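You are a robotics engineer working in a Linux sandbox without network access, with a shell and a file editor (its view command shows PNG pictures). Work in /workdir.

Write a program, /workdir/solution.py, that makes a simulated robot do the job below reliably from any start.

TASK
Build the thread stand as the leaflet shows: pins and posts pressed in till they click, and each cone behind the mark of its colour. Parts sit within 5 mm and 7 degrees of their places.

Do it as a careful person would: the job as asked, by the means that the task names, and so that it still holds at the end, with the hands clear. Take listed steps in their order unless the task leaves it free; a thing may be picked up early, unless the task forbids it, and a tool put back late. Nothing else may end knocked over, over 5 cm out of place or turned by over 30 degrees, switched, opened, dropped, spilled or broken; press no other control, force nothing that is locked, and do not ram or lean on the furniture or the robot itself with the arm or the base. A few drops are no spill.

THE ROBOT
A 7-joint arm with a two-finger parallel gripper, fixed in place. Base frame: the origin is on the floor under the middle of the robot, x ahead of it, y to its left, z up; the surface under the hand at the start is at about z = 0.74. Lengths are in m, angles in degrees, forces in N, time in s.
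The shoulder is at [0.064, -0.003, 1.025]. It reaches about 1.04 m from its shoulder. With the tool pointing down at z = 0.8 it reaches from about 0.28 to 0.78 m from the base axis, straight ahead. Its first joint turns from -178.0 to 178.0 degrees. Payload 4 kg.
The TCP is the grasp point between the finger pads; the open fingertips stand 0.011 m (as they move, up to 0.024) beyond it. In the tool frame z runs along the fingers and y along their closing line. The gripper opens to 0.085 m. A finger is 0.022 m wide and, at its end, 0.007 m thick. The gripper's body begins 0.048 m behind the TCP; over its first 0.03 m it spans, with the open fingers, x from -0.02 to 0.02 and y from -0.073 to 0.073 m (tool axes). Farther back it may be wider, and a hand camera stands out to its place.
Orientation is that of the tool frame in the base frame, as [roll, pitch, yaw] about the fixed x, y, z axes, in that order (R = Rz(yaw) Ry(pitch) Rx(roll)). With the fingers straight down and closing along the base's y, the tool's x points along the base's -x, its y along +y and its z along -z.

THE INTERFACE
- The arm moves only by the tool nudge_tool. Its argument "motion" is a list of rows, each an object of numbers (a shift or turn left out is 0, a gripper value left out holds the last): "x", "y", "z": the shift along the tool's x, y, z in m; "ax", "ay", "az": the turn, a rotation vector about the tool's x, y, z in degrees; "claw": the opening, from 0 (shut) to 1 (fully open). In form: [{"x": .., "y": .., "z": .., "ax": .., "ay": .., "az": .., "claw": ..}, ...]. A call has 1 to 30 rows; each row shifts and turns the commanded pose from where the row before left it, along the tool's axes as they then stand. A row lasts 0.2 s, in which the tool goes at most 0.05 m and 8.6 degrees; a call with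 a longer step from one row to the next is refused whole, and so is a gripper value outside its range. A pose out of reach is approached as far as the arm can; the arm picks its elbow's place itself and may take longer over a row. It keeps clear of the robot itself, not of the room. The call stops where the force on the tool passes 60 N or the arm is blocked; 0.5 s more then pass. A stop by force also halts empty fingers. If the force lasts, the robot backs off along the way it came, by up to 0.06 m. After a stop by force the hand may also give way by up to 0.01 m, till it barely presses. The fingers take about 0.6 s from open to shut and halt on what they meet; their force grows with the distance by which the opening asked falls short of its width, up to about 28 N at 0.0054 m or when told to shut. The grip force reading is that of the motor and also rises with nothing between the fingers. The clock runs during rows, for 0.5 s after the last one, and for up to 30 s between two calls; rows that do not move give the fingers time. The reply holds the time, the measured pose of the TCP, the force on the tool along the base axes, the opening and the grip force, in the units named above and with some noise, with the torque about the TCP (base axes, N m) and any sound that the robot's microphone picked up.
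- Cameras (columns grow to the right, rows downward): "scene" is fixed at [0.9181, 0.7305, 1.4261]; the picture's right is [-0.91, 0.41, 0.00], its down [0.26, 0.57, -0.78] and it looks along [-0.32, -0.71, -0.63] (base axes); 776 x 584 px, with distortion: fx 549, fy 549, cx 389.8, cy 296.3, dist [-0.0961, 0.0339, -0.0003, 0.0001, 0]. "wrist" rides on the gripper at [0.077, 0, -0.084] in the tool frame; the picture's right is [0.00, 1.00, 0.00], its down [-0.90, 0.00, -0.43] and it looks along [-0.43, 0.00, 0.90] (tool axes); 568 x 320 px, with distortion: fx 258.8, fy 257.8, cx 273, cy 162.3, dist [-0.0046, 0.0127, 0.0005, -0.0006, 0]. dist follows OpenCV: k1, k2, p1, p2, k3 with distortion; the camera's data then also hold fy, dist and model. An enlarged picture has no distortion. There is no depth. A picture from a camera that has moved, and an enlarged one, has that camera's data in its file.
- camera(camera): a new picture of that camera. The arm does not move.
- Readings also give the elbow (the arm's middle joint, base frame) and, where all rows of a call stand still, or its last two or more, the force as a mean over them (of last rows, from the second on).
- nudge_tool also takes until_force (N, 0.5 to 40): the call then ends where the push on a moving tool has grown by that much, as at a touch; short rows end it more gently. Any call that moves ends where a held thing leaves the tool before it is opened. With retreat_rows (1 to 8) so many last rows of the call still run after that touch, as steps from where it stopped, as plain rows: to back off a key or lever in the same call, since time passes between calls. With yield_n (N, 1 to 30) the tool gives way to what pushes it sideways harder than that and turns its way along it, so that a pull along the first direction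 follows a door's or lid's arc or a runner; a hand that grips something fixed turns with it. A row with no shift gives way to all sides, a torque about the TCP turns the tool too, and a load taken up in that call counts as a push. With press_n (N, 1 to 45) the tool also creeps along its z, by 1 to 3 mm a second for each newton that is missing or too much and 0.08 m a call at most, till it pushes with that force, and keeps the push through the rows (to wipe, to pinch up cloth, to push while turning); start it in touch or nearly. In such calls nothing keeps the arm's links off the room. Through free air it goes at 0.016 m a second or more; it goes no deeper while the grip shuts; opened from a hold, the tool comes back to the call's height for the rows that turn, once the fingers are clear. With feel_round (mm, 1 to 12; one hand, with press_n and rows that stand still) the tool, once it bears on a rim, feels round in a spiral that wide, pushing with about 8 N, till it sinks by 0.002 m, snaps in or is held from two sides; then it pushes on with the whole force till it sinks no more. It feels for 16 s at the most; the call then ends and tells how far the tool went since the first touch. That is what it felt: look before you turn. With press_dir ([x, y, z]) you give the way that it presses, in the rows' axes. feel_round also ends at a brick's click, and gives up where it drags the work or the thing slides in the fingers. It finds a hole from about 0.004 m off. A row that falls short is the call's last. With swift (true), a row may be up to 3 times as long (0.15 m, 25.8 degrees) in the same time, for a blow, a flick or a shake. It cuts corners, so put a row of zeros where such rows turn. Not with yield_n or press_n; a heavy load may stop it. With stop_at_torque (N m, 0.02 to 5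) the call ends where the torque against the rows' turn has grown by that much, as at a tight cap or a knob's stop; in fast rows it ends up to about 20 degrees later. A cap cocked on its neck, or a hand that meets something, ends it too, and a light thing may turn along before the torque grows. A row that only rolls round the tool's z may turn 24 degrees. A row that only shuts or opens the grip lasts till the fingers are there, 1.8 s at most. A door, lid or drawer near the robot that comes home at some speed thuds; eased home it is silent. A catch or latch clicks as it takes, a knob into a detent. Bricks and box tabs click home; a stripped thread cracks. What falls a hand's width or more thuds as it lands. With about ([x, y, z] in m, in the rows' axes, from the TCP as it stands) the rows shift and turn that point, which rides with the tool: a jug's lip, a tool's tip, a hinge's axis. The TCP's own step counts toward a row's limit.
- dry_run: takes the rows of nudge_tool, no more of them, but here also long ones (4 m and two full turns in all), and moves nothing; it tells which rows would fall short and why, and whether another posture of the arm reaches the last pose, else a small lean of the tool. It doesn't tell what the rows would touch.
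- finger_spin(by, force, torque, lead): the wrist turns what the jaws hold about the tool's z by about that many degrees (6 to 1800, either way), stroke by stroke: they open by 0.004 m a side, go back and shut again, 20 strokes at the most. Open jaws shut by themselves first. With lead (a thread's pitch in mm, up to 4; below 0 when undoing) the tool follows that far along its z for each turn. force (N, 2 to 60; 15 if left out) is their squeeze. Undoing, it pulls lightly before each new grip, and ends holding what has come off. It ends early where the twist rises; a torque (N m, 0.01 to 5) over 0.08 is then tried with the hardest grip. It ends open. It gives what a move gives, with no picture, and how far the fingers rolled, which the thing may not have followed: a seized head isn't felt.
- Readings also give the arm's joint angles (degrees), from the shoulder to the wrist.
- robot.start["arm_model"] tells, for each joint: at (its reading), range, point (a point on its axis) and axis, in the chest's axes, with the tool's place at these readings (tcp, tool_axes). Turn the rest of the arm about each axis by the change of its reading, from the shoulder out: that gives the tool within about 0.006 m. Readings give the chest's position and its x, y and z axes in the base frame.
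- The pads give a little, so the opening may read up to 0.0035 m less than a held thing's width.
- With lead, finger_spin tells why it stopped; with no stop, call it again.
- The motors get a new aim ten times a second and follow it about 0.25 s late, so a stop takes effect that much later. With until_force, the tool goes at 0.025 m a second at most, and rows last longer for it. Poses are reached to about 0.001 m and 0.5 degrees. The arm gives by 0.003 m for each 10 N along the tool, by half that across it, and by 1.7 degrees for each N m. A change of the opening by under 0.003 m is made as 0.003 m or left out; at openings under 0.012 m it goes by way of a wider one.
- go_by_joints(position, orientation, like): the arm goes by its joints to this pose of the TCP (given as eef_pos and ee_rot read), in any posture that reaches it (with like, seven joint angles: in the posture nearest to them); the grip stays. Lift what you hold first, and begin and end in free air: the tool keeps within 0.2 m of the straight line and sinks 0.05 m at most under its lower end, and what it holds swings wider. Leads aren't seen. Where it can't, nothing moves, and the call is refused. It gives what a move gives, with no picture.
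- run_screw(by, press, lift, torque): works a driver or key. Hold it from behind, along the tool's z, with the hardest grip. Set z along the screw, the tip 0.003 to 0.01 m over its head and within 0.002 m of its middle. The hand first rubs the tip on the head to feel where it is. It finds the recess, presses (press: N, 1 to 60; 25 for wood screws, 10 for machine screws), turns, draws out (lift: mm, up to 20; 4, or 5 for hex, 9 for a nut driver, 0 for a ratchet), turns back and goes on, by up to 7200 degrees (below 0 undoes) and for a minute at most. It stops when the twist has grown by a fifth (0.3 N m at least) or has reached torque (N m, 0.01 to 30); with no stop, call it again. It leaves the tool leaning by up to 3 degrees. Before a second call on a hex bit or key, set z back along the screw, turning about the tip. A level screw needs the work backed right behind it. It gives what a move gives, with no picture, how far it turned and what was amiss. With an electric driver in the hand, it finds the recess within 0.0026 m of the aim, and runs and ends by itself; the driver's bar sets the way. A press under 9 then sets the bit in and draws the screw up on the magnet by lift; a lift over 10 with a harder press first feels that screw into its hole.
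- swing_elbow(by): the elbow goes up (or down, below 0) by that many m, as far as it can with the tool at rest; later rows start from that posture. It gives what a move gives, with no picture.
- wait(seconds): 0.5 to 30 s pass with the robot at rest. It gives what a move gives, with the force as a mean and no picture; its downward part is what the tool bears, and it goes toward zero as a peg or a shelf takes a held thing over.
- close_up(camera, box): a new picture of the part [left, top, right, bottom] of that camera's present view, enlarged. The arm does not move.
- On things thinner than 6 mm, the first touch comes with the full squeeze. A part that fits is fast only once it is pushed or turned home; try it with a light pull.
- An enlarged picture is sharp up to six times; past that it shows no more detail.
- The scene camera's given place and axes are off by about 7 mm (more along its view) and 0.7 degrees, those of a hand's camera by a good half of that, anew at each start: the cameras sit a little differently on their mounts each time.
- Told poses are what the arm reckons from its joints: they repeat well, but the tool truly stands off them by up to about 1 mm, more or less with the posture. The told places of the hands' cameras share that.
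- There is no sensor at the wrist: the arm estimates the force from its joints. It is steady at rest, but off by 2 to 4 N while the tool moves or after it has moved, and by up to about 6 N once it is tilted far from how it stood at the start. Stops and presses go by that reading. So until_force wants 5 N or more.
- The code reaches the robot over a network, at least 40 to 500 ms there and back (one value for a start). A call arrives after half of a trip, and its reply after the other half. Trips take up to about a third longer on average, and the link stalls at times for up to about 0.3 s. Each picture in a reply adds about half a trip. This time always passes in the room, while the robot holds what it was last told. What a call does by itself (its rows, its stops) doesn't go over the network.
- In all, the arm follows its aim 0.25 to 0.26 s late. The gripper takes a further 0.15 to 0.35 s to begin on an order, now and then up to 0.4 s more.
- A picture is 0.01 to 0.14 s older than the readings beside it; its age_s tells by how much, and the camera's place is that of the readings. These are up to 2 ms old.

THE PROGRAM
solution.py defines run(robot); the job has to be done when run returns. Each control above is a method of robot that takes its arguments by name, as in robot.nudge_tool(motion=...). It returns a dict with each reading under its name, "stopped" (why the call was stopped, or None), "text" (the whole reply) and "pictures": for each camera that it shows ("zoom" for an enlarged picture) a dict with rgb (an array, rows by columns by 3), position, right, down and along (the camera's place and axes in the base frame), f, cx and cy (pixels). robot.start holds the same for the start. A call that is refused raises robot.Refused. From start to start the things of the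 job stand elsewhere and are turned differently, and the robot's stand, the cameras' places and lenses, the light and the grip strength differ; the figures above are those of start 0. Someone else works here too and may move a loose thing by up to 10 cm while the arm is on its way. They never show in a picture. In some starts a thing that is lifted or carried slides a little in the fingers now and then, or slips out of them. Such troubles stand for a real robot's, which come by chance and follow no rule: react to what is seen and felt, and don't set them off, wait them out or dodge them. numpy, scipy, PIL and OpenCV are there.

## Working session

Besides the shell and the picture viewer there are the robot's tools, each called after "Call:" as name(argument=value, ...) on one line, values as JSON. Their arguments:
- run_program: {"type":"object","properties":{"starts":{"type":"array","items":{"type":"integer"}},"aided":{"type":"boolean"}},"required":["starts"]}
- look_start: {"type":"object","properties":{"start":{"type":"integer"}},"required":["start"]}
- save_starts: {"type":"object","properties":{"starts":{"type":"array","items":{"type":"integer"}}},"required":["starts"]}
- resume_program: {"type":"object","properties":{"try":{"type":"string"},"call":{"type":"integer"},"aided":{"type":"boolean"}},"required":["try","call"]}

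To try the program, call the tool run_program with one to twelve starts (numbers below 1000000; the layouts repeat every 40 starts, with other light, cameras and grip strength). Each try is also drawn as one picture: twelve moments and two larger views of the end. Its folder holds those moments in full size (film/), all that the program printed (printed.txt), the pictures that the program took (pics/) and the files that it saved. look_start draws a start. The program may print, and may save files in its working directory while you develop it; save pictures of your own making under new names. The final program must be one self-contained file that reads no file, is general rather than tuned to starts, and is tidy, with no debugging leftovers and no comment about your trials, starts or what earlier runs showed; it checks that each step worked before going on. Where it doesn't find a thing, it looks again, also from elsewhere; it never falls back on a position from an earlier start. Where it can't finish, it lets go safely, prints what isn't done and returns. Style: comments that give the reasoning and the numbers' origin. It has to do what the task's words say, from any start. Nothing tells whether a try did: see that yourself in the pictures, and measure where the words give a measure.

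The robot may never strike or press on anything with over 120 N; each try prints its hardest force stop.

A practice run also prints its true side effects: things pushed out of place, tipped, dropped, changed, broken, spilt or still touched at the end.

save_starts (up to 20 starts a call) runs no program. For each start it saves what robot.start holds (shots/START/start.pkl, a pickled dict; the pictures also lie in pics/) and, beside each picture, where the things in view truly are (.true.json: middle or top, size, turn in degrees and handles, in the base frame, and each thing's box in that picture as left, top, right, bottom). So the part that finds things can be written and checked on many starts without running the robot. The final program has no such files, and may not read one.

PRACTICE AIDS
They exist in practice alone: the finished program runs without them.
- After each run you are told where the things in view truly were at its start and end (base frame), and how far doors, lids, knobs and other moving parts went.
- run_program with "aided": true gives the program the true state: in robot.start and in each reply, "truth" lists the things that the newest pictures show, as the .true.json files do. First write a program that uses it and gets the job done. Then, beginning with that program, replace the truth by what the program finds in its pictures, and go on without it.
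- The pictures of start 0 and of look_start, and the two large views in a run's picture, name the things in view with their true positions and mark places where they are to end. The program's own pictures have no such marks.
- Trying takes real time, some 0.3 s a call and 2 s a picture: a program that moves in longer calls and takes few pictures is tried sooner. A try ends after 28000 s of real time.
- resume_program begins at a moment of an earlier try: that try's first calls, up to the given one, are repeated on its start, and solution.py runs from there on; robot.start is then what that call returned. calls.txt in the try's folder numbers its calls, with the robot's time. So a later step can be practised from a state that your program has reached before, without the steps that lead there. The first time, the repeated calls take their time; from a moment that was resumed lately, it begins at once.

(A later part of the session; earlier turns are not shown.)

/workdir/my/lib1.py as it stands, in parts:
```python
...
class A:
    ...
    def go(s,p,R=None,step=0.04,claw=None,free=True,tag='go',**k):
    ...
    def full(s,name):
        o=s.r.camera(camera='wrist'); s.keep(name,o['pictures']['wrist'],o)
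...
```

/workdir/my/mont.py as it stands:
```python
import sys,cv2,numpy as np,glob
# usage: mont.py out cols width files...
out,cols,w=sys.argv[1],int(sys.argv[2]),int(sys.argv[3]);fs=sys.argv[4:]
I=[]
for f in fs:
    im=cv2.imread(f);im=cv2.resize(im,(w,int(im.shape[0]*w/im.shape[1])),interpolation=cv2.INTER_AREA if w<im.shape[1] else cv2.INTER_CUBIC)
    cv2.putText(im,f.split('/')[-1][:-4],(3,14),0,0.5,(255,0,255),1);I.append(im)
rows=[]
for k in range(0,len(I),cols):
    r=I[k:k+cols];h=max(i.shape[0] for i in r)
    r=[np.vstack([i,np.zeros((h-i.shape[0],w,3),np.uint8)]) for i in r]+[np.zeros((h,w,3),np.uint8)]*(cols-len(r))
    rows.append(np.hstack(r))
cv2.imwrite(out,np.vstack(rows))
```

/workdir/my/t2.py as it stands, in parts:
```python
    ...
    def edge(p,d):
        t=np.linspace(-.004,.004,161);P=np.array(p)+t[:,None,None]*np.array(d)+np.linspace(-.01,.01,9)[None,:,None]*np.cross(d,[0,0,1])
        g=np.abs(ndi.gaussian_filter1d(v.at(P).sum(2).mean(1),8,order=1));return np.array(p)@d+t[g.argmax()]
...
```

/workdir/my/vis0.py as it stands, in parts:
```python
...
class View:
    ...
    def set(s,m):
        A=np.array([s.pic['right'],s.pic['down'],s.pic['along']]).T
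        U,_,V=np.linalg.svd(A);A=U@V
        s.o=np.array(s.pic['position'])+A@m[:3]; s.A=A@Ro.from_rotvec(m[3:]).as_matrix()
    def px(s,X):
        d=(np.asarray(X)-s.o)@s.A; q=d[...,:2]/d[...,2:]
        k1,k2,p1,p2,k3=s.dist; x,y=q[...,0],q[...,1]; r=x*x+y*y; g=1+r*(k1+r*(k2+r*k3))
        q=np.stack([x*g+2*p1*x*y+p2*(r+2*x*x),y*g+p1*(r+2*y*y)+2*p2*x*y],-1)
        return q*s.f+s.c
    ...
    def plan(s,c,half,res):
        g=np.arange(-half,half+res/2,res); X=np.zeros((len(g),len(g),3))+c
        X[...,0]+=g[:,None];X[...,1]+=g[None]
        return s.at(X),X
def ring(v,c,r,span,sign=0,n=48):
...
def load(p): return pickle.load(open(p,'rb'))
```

View /workdir/my/a.png

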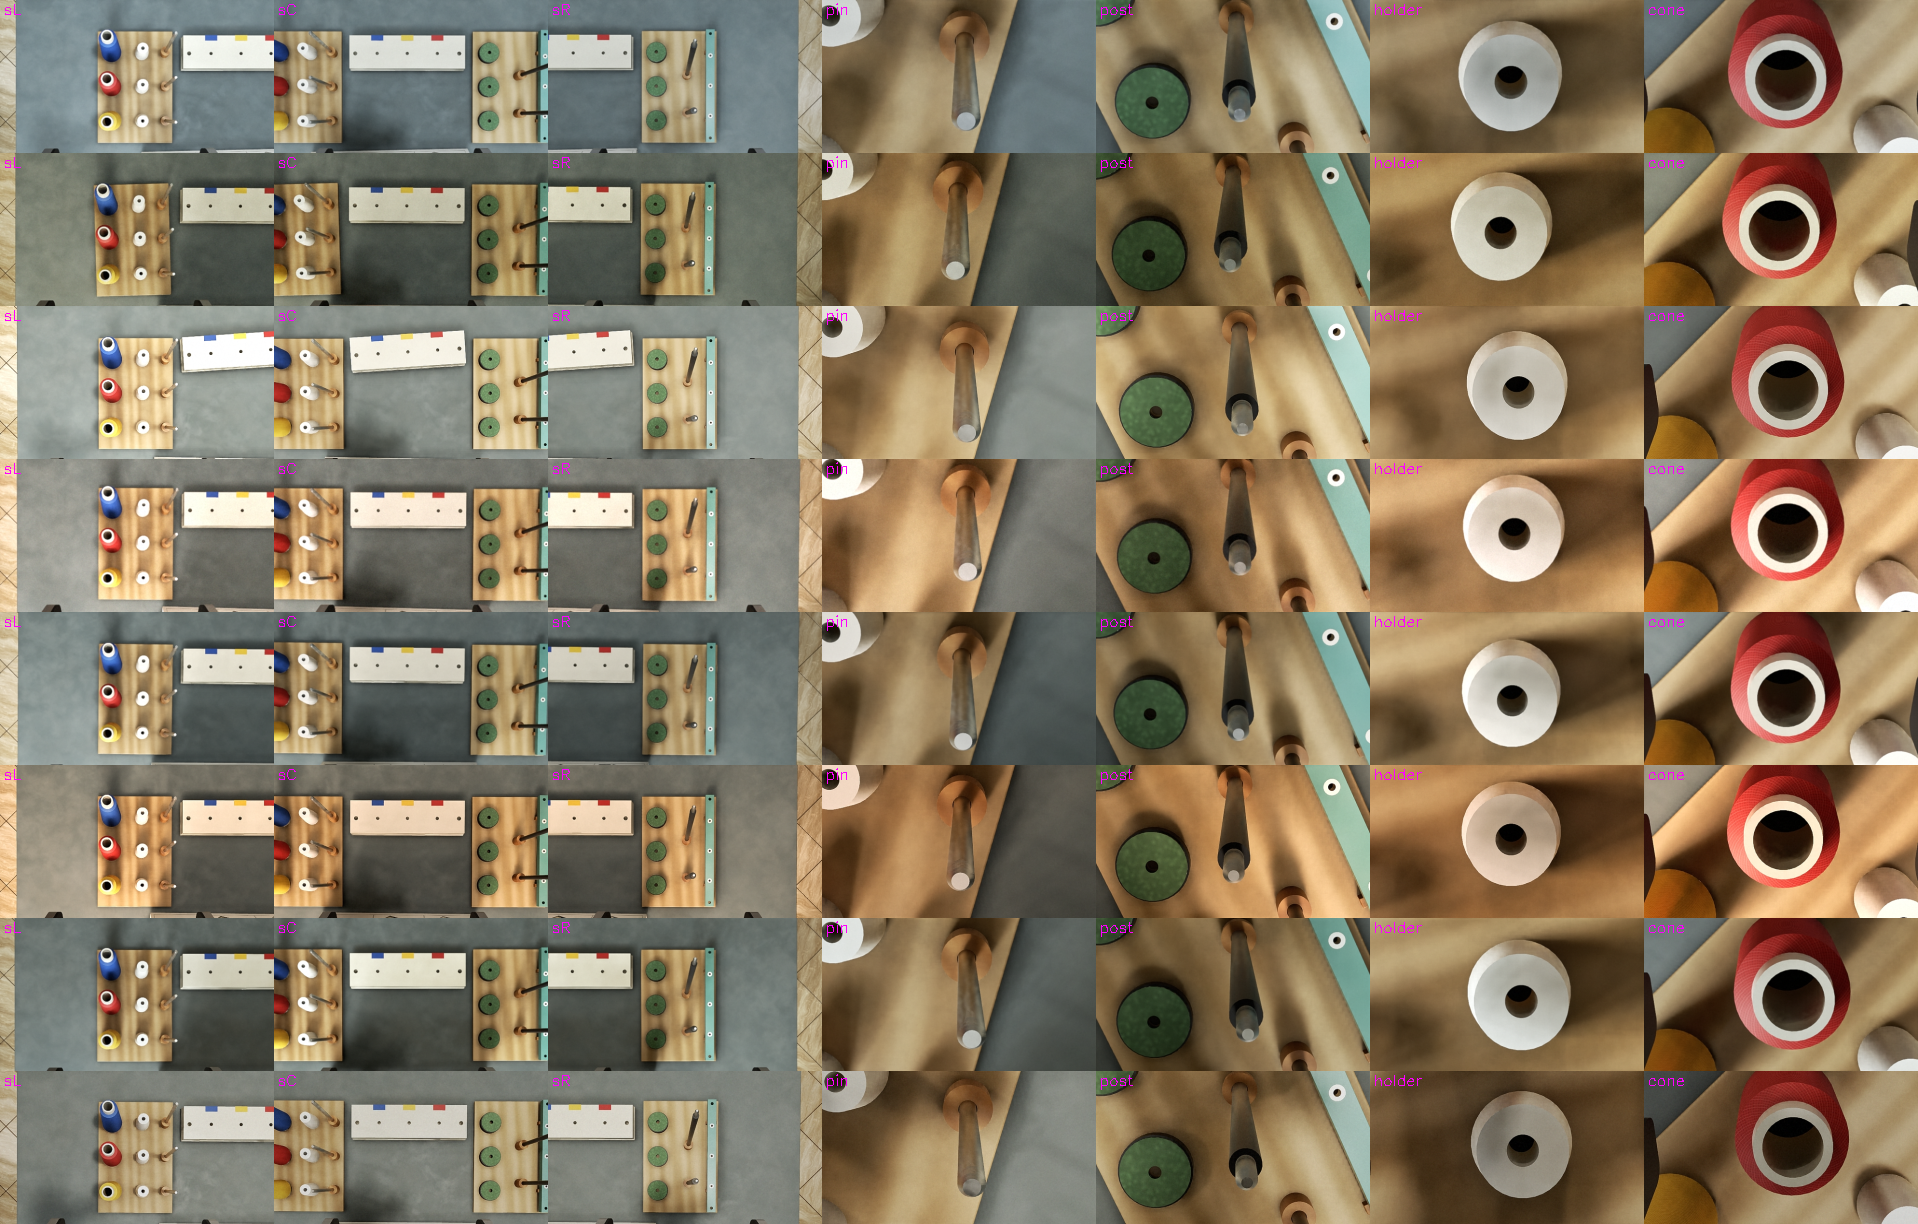

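```bash
cd /workdir/my; cat > dv.py <<'E'
# dev helpers: calibrate the data starts with the old ring code
from vis0 import *
import os
def mount_of(r):
    if os.path.exists(r+'mount.npy'): return np.load(r+'mount.npy')
    t=[k for k in load(r+'cal0.pkl')['truth'] if 'base' in k['name']][0]
    Rb=Ro.from_euler('z',t['yaw']-90,degrees=True).as_matrix(); L=np.array([[-.004,y,0] for y in (-.135,-.078,0,.078,.135)])
    H=L@Rb.T+[*t['centre'][:2],.762]; obs=[]
    for n in ['sC','cal0','cal1','cal2','cal3']:
        v=View(load(r+n+'.pkl')['pic'])
        for i,c in enumerate(H):
            im,X=v.plan(c,.012,.0005); g=ndi.gaussian_filter(im.sum(2),5)-ndi.gaussian_filter(im.sum(2),12); k=np.unravel_index(g.argmin(),g.shape)
            c,rad,q=ring(v,X[k],.005,.003,1)
            if q>.6: obs.append((v,i,v.px(c)))
    def res(p):
        out=[]; H=L@Ro.from_euler('z',p[8]).as_matrix().T+[p[6],p[7],.762]
        for v,i,uv in obs: v.set(p[:6]); out.append(v.px(H[i])-uv)
        return np.r_[np.ravel(out),p[:3]/.004*.2,p[3:6]/.007*.2]
    f=least_squares(res,np.r_[np.zeros(6),t['centre'][:2],0],x_scale=1e-3)
    print(r,len(obs),f.x[:3]*1e3,np.degrees(f.x[3:6]),(f.x[6:8]-t['centre'][:2])*1e3,np.degrees(f.x[8])-t['yaw']+90,f.fun.std())
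    np.save(r+'mount.npy',f.x[:6]); return f.x[:6]
if __name__=='__main__':
  for s in (2,7,11,16,21,22,32,34):
    r='/workdir/runs/013_start%d/'%s; m=mount_of(r)
    out=[]
    for n,name,L in [('pin','pin',[(.873,.0025,.001,-1),(.771,.012,.002,0)]),('holder','holder',[(.788,.0135,.002,-1),(.788,.0046,.001,1)]),('cone','red',[(.858,.0135,.0012,-1),(.858,.0105,.0012,1)]),('saucer','saucer',[(.759,.027,.001,1),(.759,.0255,.001,-1),(.759,.0048,.001,0)]),('post','post',[(.981,.0017,.0006,-1),(.963,.005,.001,1),(.771,.013,.002,0)])]:
        d=load(r+n+'.pkl'); v=View(d['pic'],m)
        t=min([k for k in d['truth'] if name in k['name']],key=lambda k:np.linalg.norm(np.array(k['centre'][:2])-d['p'][:2]))
        for z,rad,sp,sg in L:
            c,rr,q=ring(v,[*t['centre'][:2],z],rad,sp*1.5,sg); out.append('%s %.2f(%.1f,%.1f|%.1f)'%(n[:2],rr*1e3,*((c[:2]-t['centre'][:2])*1e3),q))
    print(' '.join(out))
E
python dv.py; r=../runs/011_start3; python mont.py a.png 3 600 $r/holder1side.png $r/cone0side.png $r/saucer1side.png ../runs/009_start3/pinside.png $r/guideside.png ../runs/013_start11/post.png
```

```text
/workdir/runs/013_start2/ 25 [-0.6633  1.2979  3.7703] [0.2477 0.0334 0.0433] [-0.4909 -0.3763] -0.002831005785097318 0.1339341341152718
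pi 2.52(-0.5,-0.9|1.0) pi 11.88(0.2,-0.6|0.8) ho 14.77(0.7,1.1|0.7) ho 4.62(0.2,-1.4|1.0) co 12.53(-0.1,-1.3|0.9) co 9.49(-0.1,-1.3|1.0) sa 26.62(-0.8,-0.2|1.0) sa 25.50(-0.9,0.0|1.0) sa 4.64(-0.9,0.0|1.0) po 1.94(-0.3,-0.3|0.8) po 4.98(-1.1,-0.4|0.8) po 12.05(-0.2,-0.7|0.6)
/workdir/runs/013_start7/ 25 [3.3747 1.3767 2.2679] [ 0.0147  0.0115 -0.207 ] [-0.9235 -1.9798] 0.07968144816307188 0.11037196771394146
pi 2.44(0.3,-0.7|0.5) pi 11.88(0.0,-2.7|0.8) ho 14.80(1.4,0.2|0.7) ho 5.38(0.8,-1.5|0.6) co 14.79(-0.6,-0.8|0.6) co 11.88(-1.2,-1.1|0.6) sa 26.69(-1.8,-1.0|1.0) sa 25.55(-1.9,-0.7|1.0) sa 4.65(-1.9,-0.8|1.0) po 1.30(0.2,-0.7|0.8) po 4.35(-1.4,-1.0|0.7) po 11.92(-1.8,-1.8|0.7)
/workdir/runs/013_start11/ 25 [-2.0448 -2.4736  0.4988] [ 0.1745 -0.2341  0.0659] [0.3559 0.569 ] -0.3472216878748924 0.09749862977815407
pi 2.50(0.0,0.3|1.0) pi 11.85(0.4,0.5|0.8) ho 13.55(0.2,0.9|0.8) ho 4.66(0.2,0.9|1.0) co 12.54(0.4,0.6|0.9) co 9.55(0.4,0.6|1.0) sa 26.60(0.3,-0.0|0.9) sa 25.45(0.2,0.2|0.9) sa 4.66(0.2,0.2|1.0) po 1.65(0.1,0.2|0.9) po 5.01(0.4,0.2|0.8) po 11.92(0.5,0.2|0.7)
/workdir/runs/013_start16/ 24 [-0.2775  1.2757  2.5254] [-0.1213 -0.1526 -0.1646] [ 0.2072 -0.6911] 0.06927050283104563 0.09750233724578429
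pi 2.54(0.1,-1.1|0.9) pi 11.82(0.7,-0.9|0.8) ho 13.54(0.9,-0.8|0.7) ho 4.60(0.9,-0.8|1.0) co 12.55(0.8,-0.9|0.9) co 9.48(0.8,-0.9|1.0) sa 26.59(-0.2,-0.8|1.0) sa 25.50(-0.3,-0.6|1.0) sa 4.63(-0.3,-0.6|1.0) po 1.76(-0.8,-1.1|0.9) po 4.99(-0.5,-1.2|0.8) po 11.91(-0.2,-1.4|0.5)
/workdir/runs/013_start21/ 25 [-1.0867 -4.9953 -2.282 ] [-0.4125  0.1861 -0.429 ] [ 0.7151 -0.2558] -0.030744034547495858 0.20341368669072613
pi 2.55(0.8,-0.4|0.9) pi 11.86(1.4,-0.1|0.8) ho 13.52(1.3,-0.1|0.7) ho 4.61(1.3,-0.1|1.0) co 12.52(1.2,-0.4|0.9) co 9.47(1.2,-0.4|1.0) sa 26.60(0.1,-0.7|0.9) sa 25.48(0.0,-0.4|1.0) sa 4.62(0.0,-0.5|1.0) po 1.54(0.1,-1.1|0.9) po 4.98(0.2,-1.1|0.8) po 11.92(0.7,-1.2|0.8)
/workdir/runs/013_start22/ 25 [ 0.0026  0.4751 -0.997 ] [ 0.1657 -0.2152 -0.038 ] [0.8674 0.8321] 0.032570676085939 0.0946612216635502
pi 2.52(0.3,0.3|0.9) pi 11.84(1.0,0.6|0.8) ho 13.53(0.7,0.5|0.7) ho 4.64(0.7,0.5|1.0) co 12.54(0.5,0.3|0.9) co 9.53(0.5,0.3|1.0) sa 26.64(0.5,0.3|1.0) sa 25.47(0.4,0.5|1.0) sa 4.65(0.4,0.5|1.0) po 1.52(0.7,0.2|0.9) po 5.00(0.7,0.2|0.8) po 11.90(1.4,0.1|0.7)
/workdir/runs/013_start32/ 24 [-3.444   0.1317  4.37  ] [0.2223 0.2076 0.0557] [-0.0198 -0.1586] -0.0034024007996009686 0.10230337673692061
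pi 2.54(0.0,-0.7|0.9) pi 11.87(0.6,-0.4|0.8) ho 13.59(0.3,-0.6|0.7) ho 4.64(0.4,-0.6|1.0) co 12.56(0.3,-0.6|0.9) co 9.52(0.3,-0.6|1.0) sa 26.64(-0.1,-0.2|0.9) sa 25.53(-0.3,0.1|1.0) sa 4.64(-0.3,0.1|1.0) po 1.54(-0.2,-0.5|0.9) po 4.99(-0.2,-0.5|0.8) po 11.94(0.2,-0.5|0.6)
/workdir/runs/013_start34/ 25 [-3.2557 -0.6049  1.4957] [-0.0421 -0.0734 -0.344 ] [ 1.2648 -0.0898] 0.02714552411158877 0.11136815883286699
pi 2.73(0.7,-0.2|0.7) pi 11.87(1.5,0.1|0.8) ho 13.59(1.1,0.1|0.6) ho 4.68(1.1,0.1|1.0) co 12.54(1.2,0.2|0.9) co 9.56(1.2,0.2|1.0) sa 26.68(0.9,-0.3|1.0) sa 25.51(0.7,-0.1|0.9) sa 4.66(0.7,-0.1|1.0) po 1.15(0.4,-0.5|0.7) po 5.75(0.4,-0.7|0.6) po 12.29(2.1,-1.4|0.5)
```

View /workdir/my/a.png

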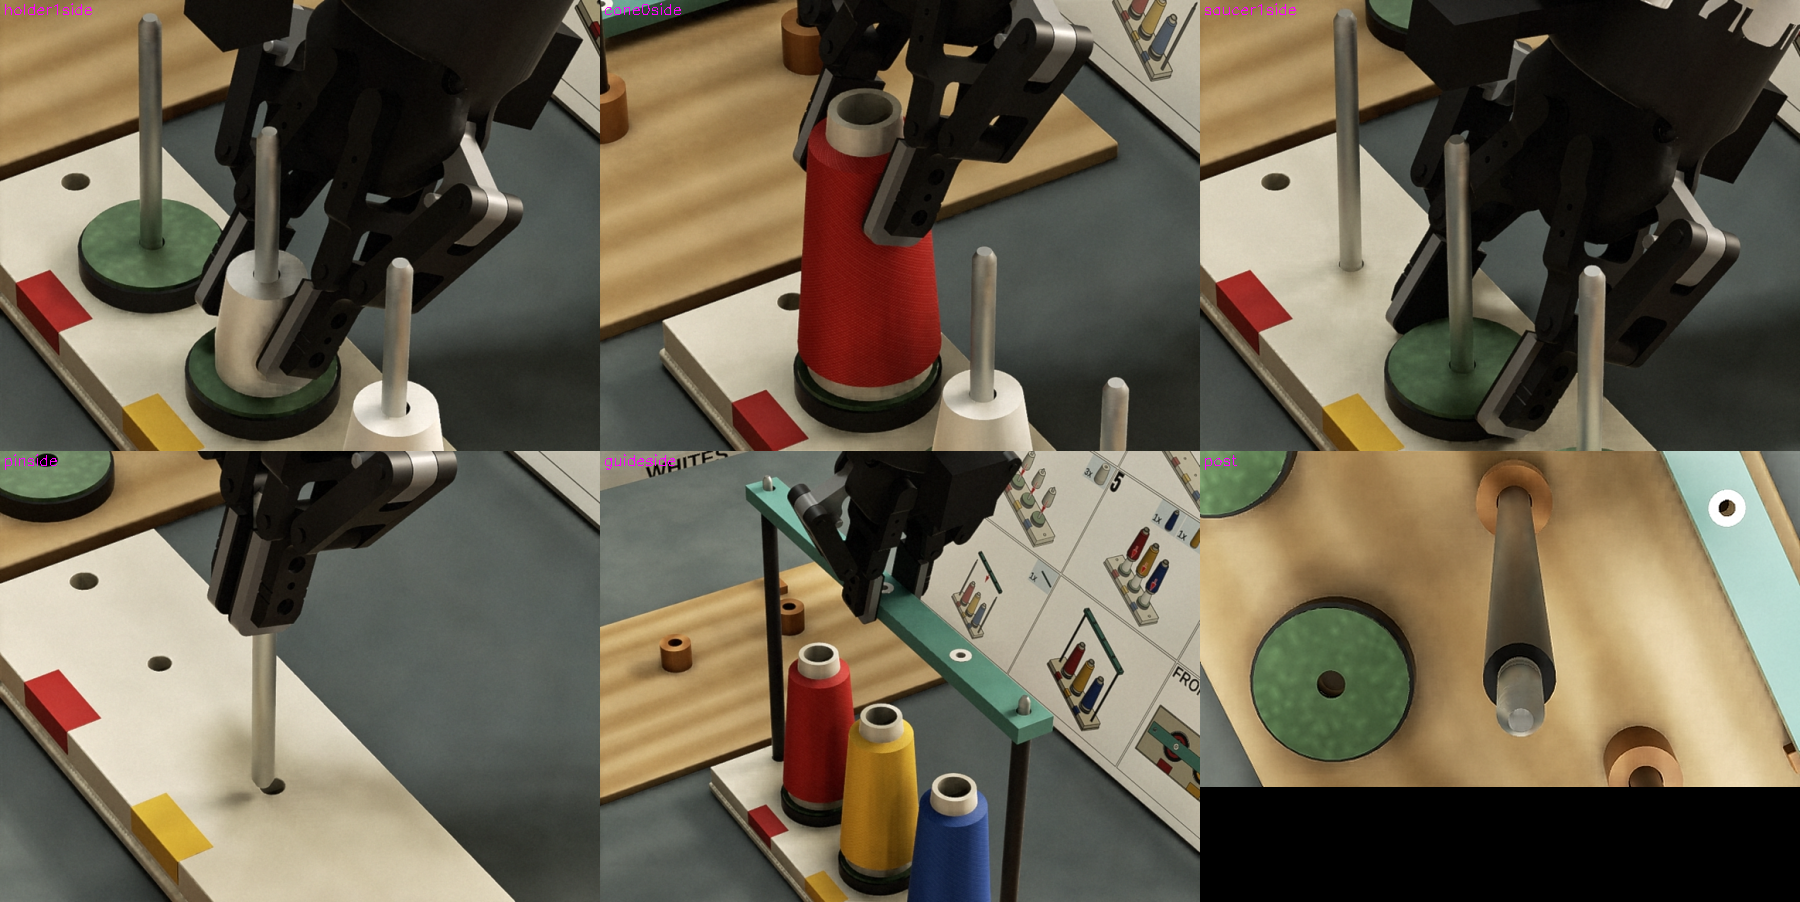

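```bash
cd /workdir/my; cat > p1.py <<'E'
"""Builds the thread stand: pins, saucers, holders, cones, posts and the guide, in the leaflet's order.

Everything is found with the wrist camera, whose mount is first calibrated on the holes of the base.
Parts are spotted by colour and then measured by fitting their outlines to enlarged pictures: before
each grasp, again in the hand together with their seat, and once more after they are let go.
Lengths are in m (tables of shapes in mm), angles in degrees, forces in N.
"""
import itertools

import cv2
import numpy as np
from scipy.optimize import least_squares
from scipy.spatial.transform import Rotation

MM = 0.001
X, Y, UP = np.eye(3)

TABLE = 0.740                   # from the task
BOARD = TABLE + 0.008           # top of the two boards that the parts come on
DECK = TABLE + 0.022            # top of the base
ROD_FOOT = DECK - 0.014         # the base's holes are 14 mm deep


# ---------------------------------------------------------------- geometry

def turn(vector):
    return Rotation.from_rotvec(vector, degrees=True).as_matrix()


def turn_vector(matrix):
    return Rotation.from_matrix(matrix).as_rotvec(degrees=True)


def length(v):
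    return np.linalg.norm(v, axis=-1)


def unit(v):
    return v / np.maximum(length(v), 1e-12)[..., None]


def bearing(v):
    return np.degrees(np.arctan2(v[1], v[0]))


def hand(yaw, tilt):
    """Tool axes with the camera towards `yaw` and the wrist leaning back from it by `tilt`."""
    return turn(yaw * UP) @ turn(-tilt * Y) @ np.diag([1.0, -1.0, -1.0])


# ---------------------------------------------------------------- the parts

def circle(x, y, z, r, sign, count=32):
    """Edge points as rows of (place, tangent, sign). Sign: 1 bright inside, -1 dark inside, 0 either."""
    a = np.arange(count) * 2 * np.pi / count
    c, s, one = np.cos(a), np.sin(a), np.ones(count)
    return np.c_[x + r * c, y + r * s, z * one, -s, c, 0 * one, sign * one]


def line(start, end, sign, count):
    """Edge points along a line whose inside is to its left."""
    start, end = np.array(start), np.array(end)
    places = np.linspace(start, end, 2 * count + 1)[1::2]
    return np.c_[places, np.tile([*unit(end - start), sign], (count, 1))]


class Round:
    """A turned part: its profile as (height, radius) and the rings that show as (height, radius, sign)."""

    def __init__(self, name, profile, rings, flank_sign=0):
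        self.name, self.flank_sign = name, flank_sign
        self.h, self.r = np.array(profile, float).T * MM
        self.height = self.h[-1]
        self.rings = np.vstack([circle(0, 0, h * MM, r * MM, sign) for h, r, sign in rings])
        heights = np.linspace(0, self.height, int(self.height / 0.008) + 2)
        self.spine = np.c_[0 * heights, 0 * heights, heights]

    def distance(self, p):
        """Distance of points in the part's frame from its surface, below 0 inside."""
        out = length(p[..., :2]) - np.interp(p[..., 2], self.h, self.r)
        beyond = np.maximum(-p[..., 2], p[..., 2] - self.height)
        return np.where((out > 0) & (beyond > 0), np.hypot(out, beyond), np.maximum(out, beyond))

    def balls(self):
        """Balls that trace the surface, as rows of (place, radius)."""
        rims = [circle(0, 0, h, np.interp(h, self.h, self.r) - 0.003, 0, 12)[:, :3] for h in self.spine[:, 2]]
        places = self.spine if self.r.max() < 0.006 else np.vstack(rims)
        places = np.c_[places[:, :2], np.clip(places[:, 2], 0.004, self.height - 0.004)]
        return np.c_[places, np.full(len(places), 0.004)]

    def edges(self, eye):
        """The rings and the flanks' silhouettes that show from `eye`."""
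        rows = [self.rings]
        for h0, h1, r0, r1 in zip(self.h, self.h[1:], self.r, self.r[1:]):
            # A sight line grazes a conical flank at this angle from the eye's side.
            cosine = (r0 + (r1 - r0) * (eye[2] - h0) / (h1 - h0)) / max(length(eye[:2]), 1e-6)
            if h1 - h0 > 0.008 and abs(cosine) < 0.95:
                for side in (1, -1):
                    out = turn((bearing(eye) + side * np.degrees(np.arccos(cosine))) * UP) @ X
                    ends = [r0 * out + h0 * UP, r1 * out + h1 * UP][::side]
                    rows.append(line(*ends, self.flank_sign, min(int((h1 - h0) / 0.003), 20)))
        rows = np.vstack(rows)
        rays = rows[:, None, :3] + unit(eye - rows[:, :3])[:, None] * np.geomspace(0.001, 0.2, 20)[:, None]
        return rows[self.distance(rays).min(1) > -0.0001]


class Bar:
    """A flat part that is long along its y, with the outline of its top and the given rings on it."""

    def __init__(self, name, size, outline, rings, sign):
        self.name, self.size = name, np.array(size) * MM
        self.height = self.size[2]
        x, y = np.array(outline) * MM / 2
        corners = [[x, -y, self.height], [x, y, self.height], [-x, y, self.height], [-x, -y, self.height]]
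        self.corners = np.array(corners)
        sides = [line(a, b, sign, int(length(b - a) / 0.008))
                 for a, b in zip(self.corners, np.roll(self.corners, -1, 0))]
        self.rows = np.vstack(sides + [circle(x * MM, y * MM, self.height, r * MM, s, 16) for x, y, r, s in rings])
        self.spine = np.linspace([0, -y, self.height / 2], [0, y, self.height / 2], 30)

    def distance(self, p):
        out = np.abs(p - self.height / 2 * UP) - self.size / 2
        return length(np.maximum(out, 0)) + np.minimum(out.max(-1), 0)

    def balls(self):
        half = self.height / 2
        return np.array([[*(p + s * (self.size[0] / 2 - half) * X), half] for p in self.spine for s in (1, -1)])

    def edges(self, eye):
        return self.rows


# All measured in calibrated enlarged pictures. The base's marks are on its +x side; its holes are
# 4 mm off the middle, away from them.
PIN_HOLES = (78, 0, -78)
POST_HOLES = (135, -135)
BASE = Bar('base', (90, 304, 22), (86, 300),
           [(-4, y, 4.3, -1) for y in PIN_HOLES] + [(-4, y, 5.3, -1) for y in POST_HOLES], 1)
GUIDE = Bar('guide', (22, 292, 10), (22, 292),
            [(0, y, r, s) for y in PIN_HOLES for r, s in ((6, 1), (2.8, -1))]
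            + [(0, y, 3.6, 0) for y in POST_HOLES], 0)
PIN = Round('pin', [(0, 2.5), (3, 4), (121, 4), (125, 2.5)], [(125, 2.5, 1)])
POST = Round('post', [(0, 3.5), (3, 5), (215, 5), (215.01, 3), (229, 3), (233, 1.5)],
             [(215, 5, 0), (215, 3, 1), (233, 1.5, 1)])
SAUCER = Round('saucer', [(0, 27), (9.5, 27), (9.51, 25.5), (11, 25.5)],
               [(11, 25.5, 1), (11, 4.63, 0), (9.5, 27, 0)])
HOLDER = Round('holder', [(0, 17.4), (24, 17.4), (40, 13.5)], [(40, 13.5, 1), (40, 4.63, 0)])
CONES = {colour: Round(colour + ' cone', [(0, 22), (7, 22), (7.01, 26), (95, 19), (100, 13), (110, 12.5)],
                       [(110, 12.5, 0), (110, 9.5, -1), (95, 19, 0)])
         for colour in ('red', 'yellow', 'blue')}
SOCKET = Round('socket', [(0, 12), (22, 12)], [(22, 12, 0)])


class Thing:
    """A shape at a place: the middle of its foot and its axes."""

    def __init__(self, shape, foot, axes=np.eye(3)):
        self.shape, self.foot, self.axes = shape, np.array(foot, float), axes

    def point(self, local):
        return self.foot + np.asarray(local) @ self.axes.T

    def local(self, points):
        return (points - self.foot) @ self.axes

    def distance(self, points):
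        return self.shape.distance(self.local(points))

    @property
    def top(self):
        return self.point(self.shape.height * UP)

    @property
    def lean(self):
        return np.degrees(np.arccos(min(self.axes[2, 2], 1)))

    def edges(self, eye):
        rows = self.shape.edges(self.local(eye))
        return self.point(rows[:, :3]), rows[:, 3:6] @ self.axes.T, rows[:, 6]

    def moved(self, twist):
        """Shifted by twist[:3] and turned about its foot by twist[3:] (radians)."""
        return Thing(self.shape, self.foot + twist[:3], turn(np.degrees(twist[3:])) @ self.axes)

    def shift(self, direction, sigma):
        """A freedom for `fit`: a shift that is likely to be about `sigma` long."""
        return np.r_[direction * sigma, 0, 0, 0]

    def swing(self, axis, sigma, pivot=None):
        """A freedom for `fit`: a turn about `pivot` that is likely to be about `sigma` wide."""
        spin = axis * np.radians(sigma)
        return np.r_[np.cross(spin, 0 * UP if pivot is None else self.foot - pivot), spin]


# ---------------------------------------------------------------- pictures

class Picture:
    """A picture with its camera; `mount` corrects the camera's told place and axes, `white` its colours."""

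    def __init__(self, data, mount=np.zeros(6), white=np.ones(3)):
        self.rgb = (data['rgb'] / white).astype(np.float32)
        self.log = np.log(self.rgb + 12)            # contrasts in it are the same in light and in shade
        self.focal = np.array([data['f'], data.get('fy', data['f'])])
        self.centre = np.array([data['cx'], data['cy']])
        self.dist = data.get('dist', np.zeros(5))
        u, _, v = np.linalg.svd(np.array([data['right'], data['down'], data['along']]).T)
        self.told = np.array(data['position']), u @ v
        self.remount(mount)

    def remount(self, mount):
        place, axes = self.told
        self.eye, self.axes = place + axes @ mount[:3], axes @ turn(np.degrees(mount[3:]))

    def pixel(self, points):
        d = (points - self.eye) @ self.axes
        q = d[..., :2] / np.maximum(d[..., 2:], 0.001)
        if np.any(self.dist):
            k1, k2, p1, p2, k3 = self.dist
            x, y = q[..., 0], q[..., 1]
            r = x * x + y * y
            gain = 1 + r * (k1 + r * (k2 + r * k3))
            q = np.stack([x * gain + 2 * p1 * x * y + p2 * (r + 2 * x * x),
                          y * gain + p1 * (r + 2 * y * y) + 2 * p2 * x * y], -1)
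        return q * self.focal + self.centre

    def shows(self, points, margin=3):
        uv = self.pixel(points)
        return np.all((uv > margin) & (uv < np.array(self.rgb.shape[1::-1]) - 1 - margin), -1)

    def scale(self, points):
        """Pixels per metre at these points."""
        return self.focal[0] / np.maximum((points - self.eye) @ self.axes[:, 2], 0.001)

    def outline(self, thing):
        """The thing's edge points in this picture: places, pixels, outward normals and signs."""
        places, tangents, signs = thing.edges(self.eye)
        keep = self.shows(places)
        places, uv = places[keep], self.pixel(places[keep])
        along = unit(self.pixel(places + 1e-5 * tangents[keep]) - uv)
        return places, uv, along[:, ::-1] * [-1, 1], signs[keep]

    def contrast(self, uv, normals, signs, blur):
        """How strong an edge with these normals and signs is at these pixels."""
        image = cv2.GaussianBlur(self.log, (0, 0), blur)
        step = sample(image, uv - blur * normals) - sample(image, uv + blur * normals)
        return np.where(signs == 0, length(step) / np.sqrt(3), signs * step.mean(-1))


def sample(image, uv):
    uv = uv.astype(np.float32)
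    return cv2.remap(image, uv[..., 0], uv[..., 1], cv2.INTER_LINEAR, borderMode=cv2.BORDER_REPLICATE)


# ---------------------------------------------------------------- fitting outlines

def displacement(thing, places, twists):
    """How far each of the twists (rows) moves each of the places, to first order."""
    return twists[:, None, :3] + np.cross(twists[:, None, 3:], places - thing.foot)


def sweep(thing, pictures, freedoms):
    """Tries a grid over three sigmas of the freedoms; gives the amounts with the most edge under the outline."""
    outlines = [(picture, *picture.outline(thing)) for picture in pictures]
    outlines = [o for o in outlines if len(o[1])]
    if not outlines:
        return np.zeros(len(freedoms))
    travel = 6 * np.max([length(p.pixel(places + displacement(thing, places, freedoms)) - uv).max(1)
                         for p, places, uv, _, _ in outlines], 0)
    pitch = max(1.5, (np.prod(travel + 1) / 6000) ** (1 / len(freedoms)))       # pixels between tries
    grid = np.array(list(itertools.product(*[np.linspace(-3, 3, int(t / pitch) // 2 * 2 + 3) for t in travel])))
    total = np.zeros(len(grid))
    for picture, places, _, normals, signs in outlines:
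        uv = picture.pixel(places + displacement(thing, places, grid @ freedoms))
        total += np.tanh(picture.contrast(uv, normals, signs, max(1.0, pitch / 2)) / 0.15).sum(1)
    return grid[np.argmax(total * (1 - 0.005 * (grid ** 2).sum(1)))]


def nearest_edges(picture, uv, normals, signs, reach):
    """For each outline point, how far along its normal the best edge is (pixels) and how sure it is."""
    offsets = np.arange(-2 * np.ceil(reach) - 2, 2 * np.ceil(reach) + 2.1) / 2
    strength = picture.contrast(uv + offsets[:, None, None] * normals, normals, signs, 1.0)
    before, middle, after = strength[:-2], strength[1:-1], strength[2:]
    peaks = (middle >= before) & (middle > after) & (middle > 0.03)     # 3 % is above the grain
    sure = np.tanh(middle / 0.15) * peaks
    best = np.argmax(sure * np.exp(-(offsets[1:-1, None] / reach) ** 2), 0), np.arange(len(uv))
    fine = 0.25 * (before - after)[best] / np.minimum((before - 2 * middle + after)[best], -1e-6)
    return offsets[1:-1][best[0]] + np.clip(fine, -0.25, 0.25), sure[best]


def fit(thing, pictures, freedoms, swept=2):
    """Moves the thing by its freedoms till its outline lies on edges; the first `swept` are searched widely.

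    Gives the moved thing and the share of its outline that found an edge.
    """
    freedoms = np.array(freedoms)
    amounts = np.zeros(len(freedoms))
    if swept:
        amounts[:swept] = sweep(thing, pictures, freedoms[:swept])
    for reach in (6, 4, 3, 2, 2, 2):
        trial = thing.moved(amounts @ freedoms)
        slopes, misses, sure, slack = [], [], [], []
        for picture in pictures:
            places, uv, normals, signs = picture.outline(trial)
            if len(uv):
                nudged = picture.pixel(places + 0.01 * displacement(trial, places, freedoms))
                slopes.append(((nudged - uv) * normals).sum(-1).T / 0.01)
                miss, certainty = nearest_edges(picture, uv, normals, signs, reach)
                misses.append(miss)
                sure.append(certainty)
                slack.append(0.6 + 0.00012 * picture.scale(places))     # grain, and 0.12 mm for the shapes
        if not slopes:
            return thing, 0.0
        slopes, misses, sure, slack = map(np.concatenate, (slopes, misses, sure, slack))
        step = np.zeros(len(freedoms))
        for width in (reach / 2, 1, 0.5, 0.5):
            # Points count for a third, since neighbours err alike; far ones are another thing's edges.
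            weights = sure / slack ** 2 / 3 / (1 + ((misses - slopes @ step) / (width * slack)) ** 2)
            weighted = slopes.T * weights
            step = np.linalg.solve(weighted @ slopes + np.eye(len(step)), weighted @ misses - amounts)
        amounts += step
    return thing.moved(amounts @ freedoms), np.mean((sure > 0) & (np.abs(misses - slopes @ step) < slack))
E
cat > dd.py <<'E'
from p1 import *
import pickle,glob
np.set_printoptions(precision=4,suppress=True,linewidth=160)
def load(p): return pickle.load(open(p,'rb'))
def draw(pic,things,k=1):
    im=np.ascontiguousarray(np.clip(pic.rgb,0,255).astype(np.uint8)[:,:,::-1]); im=cv2.resize(im,None,fx=k,fy=k,interpolation=cv2.INTER_CUBIC)
    for t in things:
        _,uv,n,s=pic.outline(t)
        for a,b in zip((uv+.5)*k-.5,n):
            cv2.line(im,tuple((a*16).astype(int)),tuple(((a+3*b)*16).astype(int)),(255,0,255),1,cv2.LINE_AA,4)
    return im
def tile(ims,cols,out='a.png',w=None):
    h=max(i.shape[0] for i in ims);W=max(i.shape[1] for i in ims)
    ims=[np.pad(i,((0,h-i.shape[0]),(0,W-i.shape[1]),(0,0))) for i in ims]; ims+=[0*ims[0]]*(-len(ims)%cols)
    im=np.vstack([np.hstack(ims[i:i+cols]) for i in range(0,len(ims),cols)])
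    if w: im=cv2.resize(im,(w,im.shape[0]*w//im.shape[1]),interpolation=cv2.INTER_AREA)
    cv2.imwrite(out,im)
SH={'spool pin':PIN,'tall post':POST,'felted saucer':SAUCER,'cone holder':HOLDER,'thread guide':GUIDE,'thread stand base':BASE,**{c+' overlocker cone':s for c,s in CONES.items()}}
def things(truth): return [Thing(SH[t['name']],[*t['centre'][:2],t['foot_top_z'][0]],turn((t['yaw']-90)*UP)) for t in truth]
def flat(t,s=.002): return [t.shift(X,s),t.shift(Y,s)]+([t.swing(UP,1)] if isinstance(t.shape,Bar) else [])
E
cat > t3.py <<'E'
from dd import *
m=np.load('m3.npy'); ims=[]
for f in ['009_start3/overL','011_start3/guidelook']:
    d=load('../runs/'+f+'.pkl'); p=Picture(d['pic'],m)
    T=[fit(t,[p],flat(t))[0] for t in things(d['truth'])]; ims.append(draw(p,T,2))
r='../runs/013_start11/'; m=np.load(r+'mount.npy')
for n in ('post','cone','holder','pin'):
    d=load(r+n+'.pkl'); p=Picture(d['pic'],m); T=things(d['truth']); T+=[Thing(SOCKET,t.foot) for t in T if t.shape in(PIN,POST)]
    F=[fit(t,[p],flat(t)) for t in T]; ims.append(draw(p,[f[0] for f in F],2)); print([(f[0].shape.name,round(f[1],2)) for f in F if f[1]])
tile(ims,2,w=2000)
E
time python t3.py
```

```text
[('saucer', np.float64(0.94)), ('saucer', np.float64(0.99)), ('guide', np.float64(0.98)), ('post', np.float64(0.89)), ('post', np.float64(0.67)), ('socket', np.float64(0.76)), ('socket', np.float64(0.96))]
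[('red cone', np.float64(0.7)), ('holder', np.float64(1.0))]
[('holder', np.float64(0.9))]
[('holder', np.float64(0.92)), ('pin', np.float64(0.89)), ('socket', np.float64(0.87))]
real	0m1.170s
user	0m1.250s
sys	0m0.087s
```

View /workdir/my/a.png

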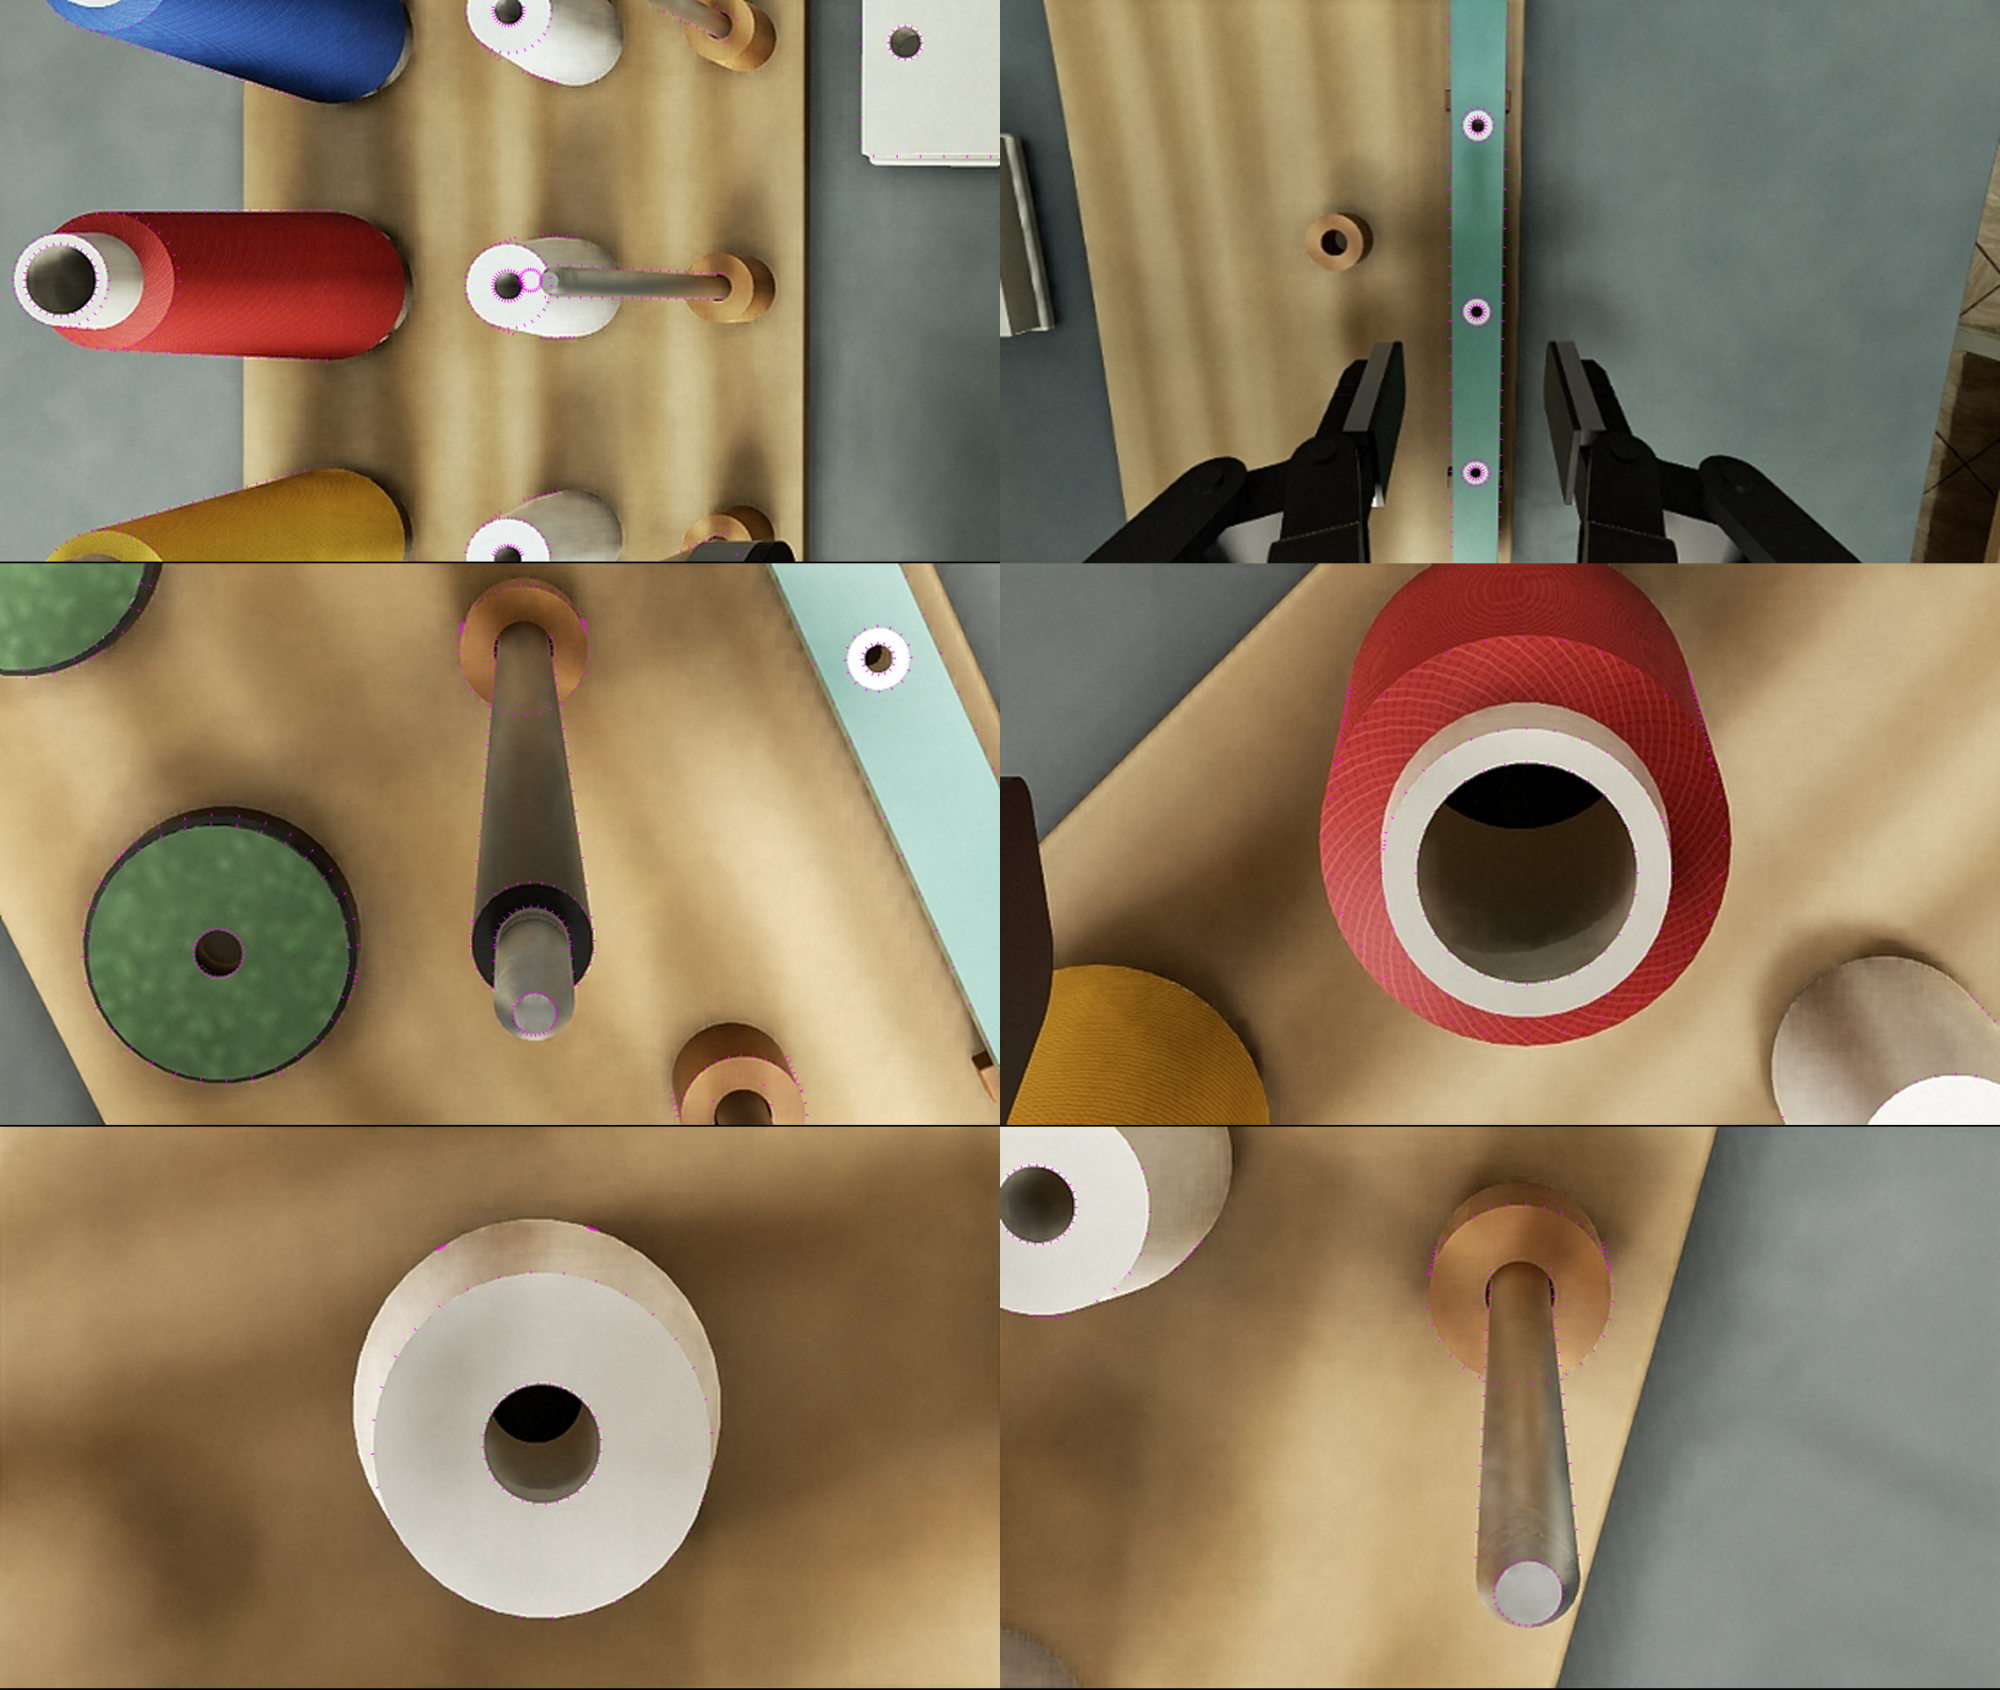

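```bash
cd /workdir/my; cat > t4.py <<'E'
from dd import *
pics=[]
m=np.load('m3.npy')
for f in ['009_start3/overL','009_start3/overR','011_start3/cone0look','011_start3/holder0look','009_start3/base']:
    d=load('../runs/'+f+'.pkl'); pics.append((Picture(d['pic'],m),things(d['truth'])))
for s in (11,16,22,32):
    r='../runs/013_start%d/'%s; m=np.load(r+'mount.npy')
    for n in ('post','cone','holder','pin','saucer','cal1','cal2'):
        d=load(r+n+'.pkl'); pics.append((Picture(d['pic'],m),things(d['truth'])))
def scan(name,top,prof,hs,rs,sign=0):
    items=[]
    for p,T in pics:
        for t in T:
            if name in t.shape.name:
                tt=Thing(top,t.foot)
                if len(p.outline(tt)[0])>50:
                    f,q=fit(tt,[p],flat(tt,.001))
                    if q>.6: items.append((p,f))
    S=np.zeros((len(hs),len(rs)))
    for i,h in enumerate(hs):
        for j,r in enumerate(rs):
            sh=Round('x',prof(h,r),[(h,r,sign)]); sh.edges=(lambda e,o=sh.edges:(lambda R:R[np.abs(R[:,5])<1e-6])(o(e)))
            for p,f in items:
                _,uv,n,s=p.outline(Thing(sh,f.foot))
                if len(uv): S[i,j]+=np.tanh(p.contrast(uv[None],n,s,1.)/.3).sum()
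    i,j=np.unravel_index(S.argmax(),S.shape); print(name,len(items),'h',hs[i],'r',rs[j],S.max().round(),np.median(S).round())
ct=Round('c',[(0,1),(109,1),(109.01,12.5),(110,12.5)],[(110,12.5,0),(110,9.5,-1)]); ct.edges=lambda e:ct.rings
scan('cone',ct,lambda h,r:[(0,1),(h-30,r+2),(h,r),(h+4,13),(110,12.5)],np.arange(90,100,1.),np.arange(18,22,.25))
scan('cone',ct,lambda h,r:[(0,1),(h-3,19),(h,r),(110,12.5)],np.arange(95,103,1.),np.arange(12.5,16,.25))
scan('cone',ct,lambda h,r:[(0,1),(h-.1,1),(h,r),(95,20),(110,12.5)],np.arange(2,14,1.),np.arange(24,27.5,.25))
ht=Round('h',[(0,13.5),(40,13.5)],[(40,13.5,1),(40,4.63,0)]); ht.edges=lambda e:ht.rings
scan('holder',ht,lambda h,r:[(-1,1),(h-.1,1),(h,r),(40,13.5)],np.arange(14,32,1.),np.arange(16,18.6,.2))
scan('holder',ht,lambda h,r:[(h,r),(24,17.4),(40,13.5)],np.arange(0,1,1.),np.arange(13,19,.2))
st=Round('h',[(0,25.5),(11,25.5)],[(11,25.5,1),(11,4.63,0)]); st.edges=lambda e:st.rings
scan('saucer',st,lambda h,r:[(0,27),(h,r),(h+.01,25.5),(11,25.5)],np.arange(7,10.9,.5),np.arange(26,27.6,.2))
pt=Round('h',[(0,4),(121,4),(125,2.5)],[(125,2.5,1)]*2)
scan('pin',pt,lambda h,r:[(0,4),(h,r),(125,2.5)],np.arange(117,124.5,.5),[3.9,4.])
E
time python t4.py
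```

```text
cone 6 h 97.0 r 19.5 138.0 40.0
cone 6 h 100.0 r 13.5 99.0 35.0
cone 6 h 9.0 r 26.0 41.0 17.0
holder 9 h 14.0 r 17.399999999999995 122.0 47.0
holder 9 h 0.0 r 17.799999999999983 48.0 17.0
saucer 12 h 9.0 r 26.999999999999996 279.0 179.0
pin 7 h 122.0 r 4.0 78.0 54.0
real	0m8.485s
user	0m8.514s
sys	0m0.140s
```

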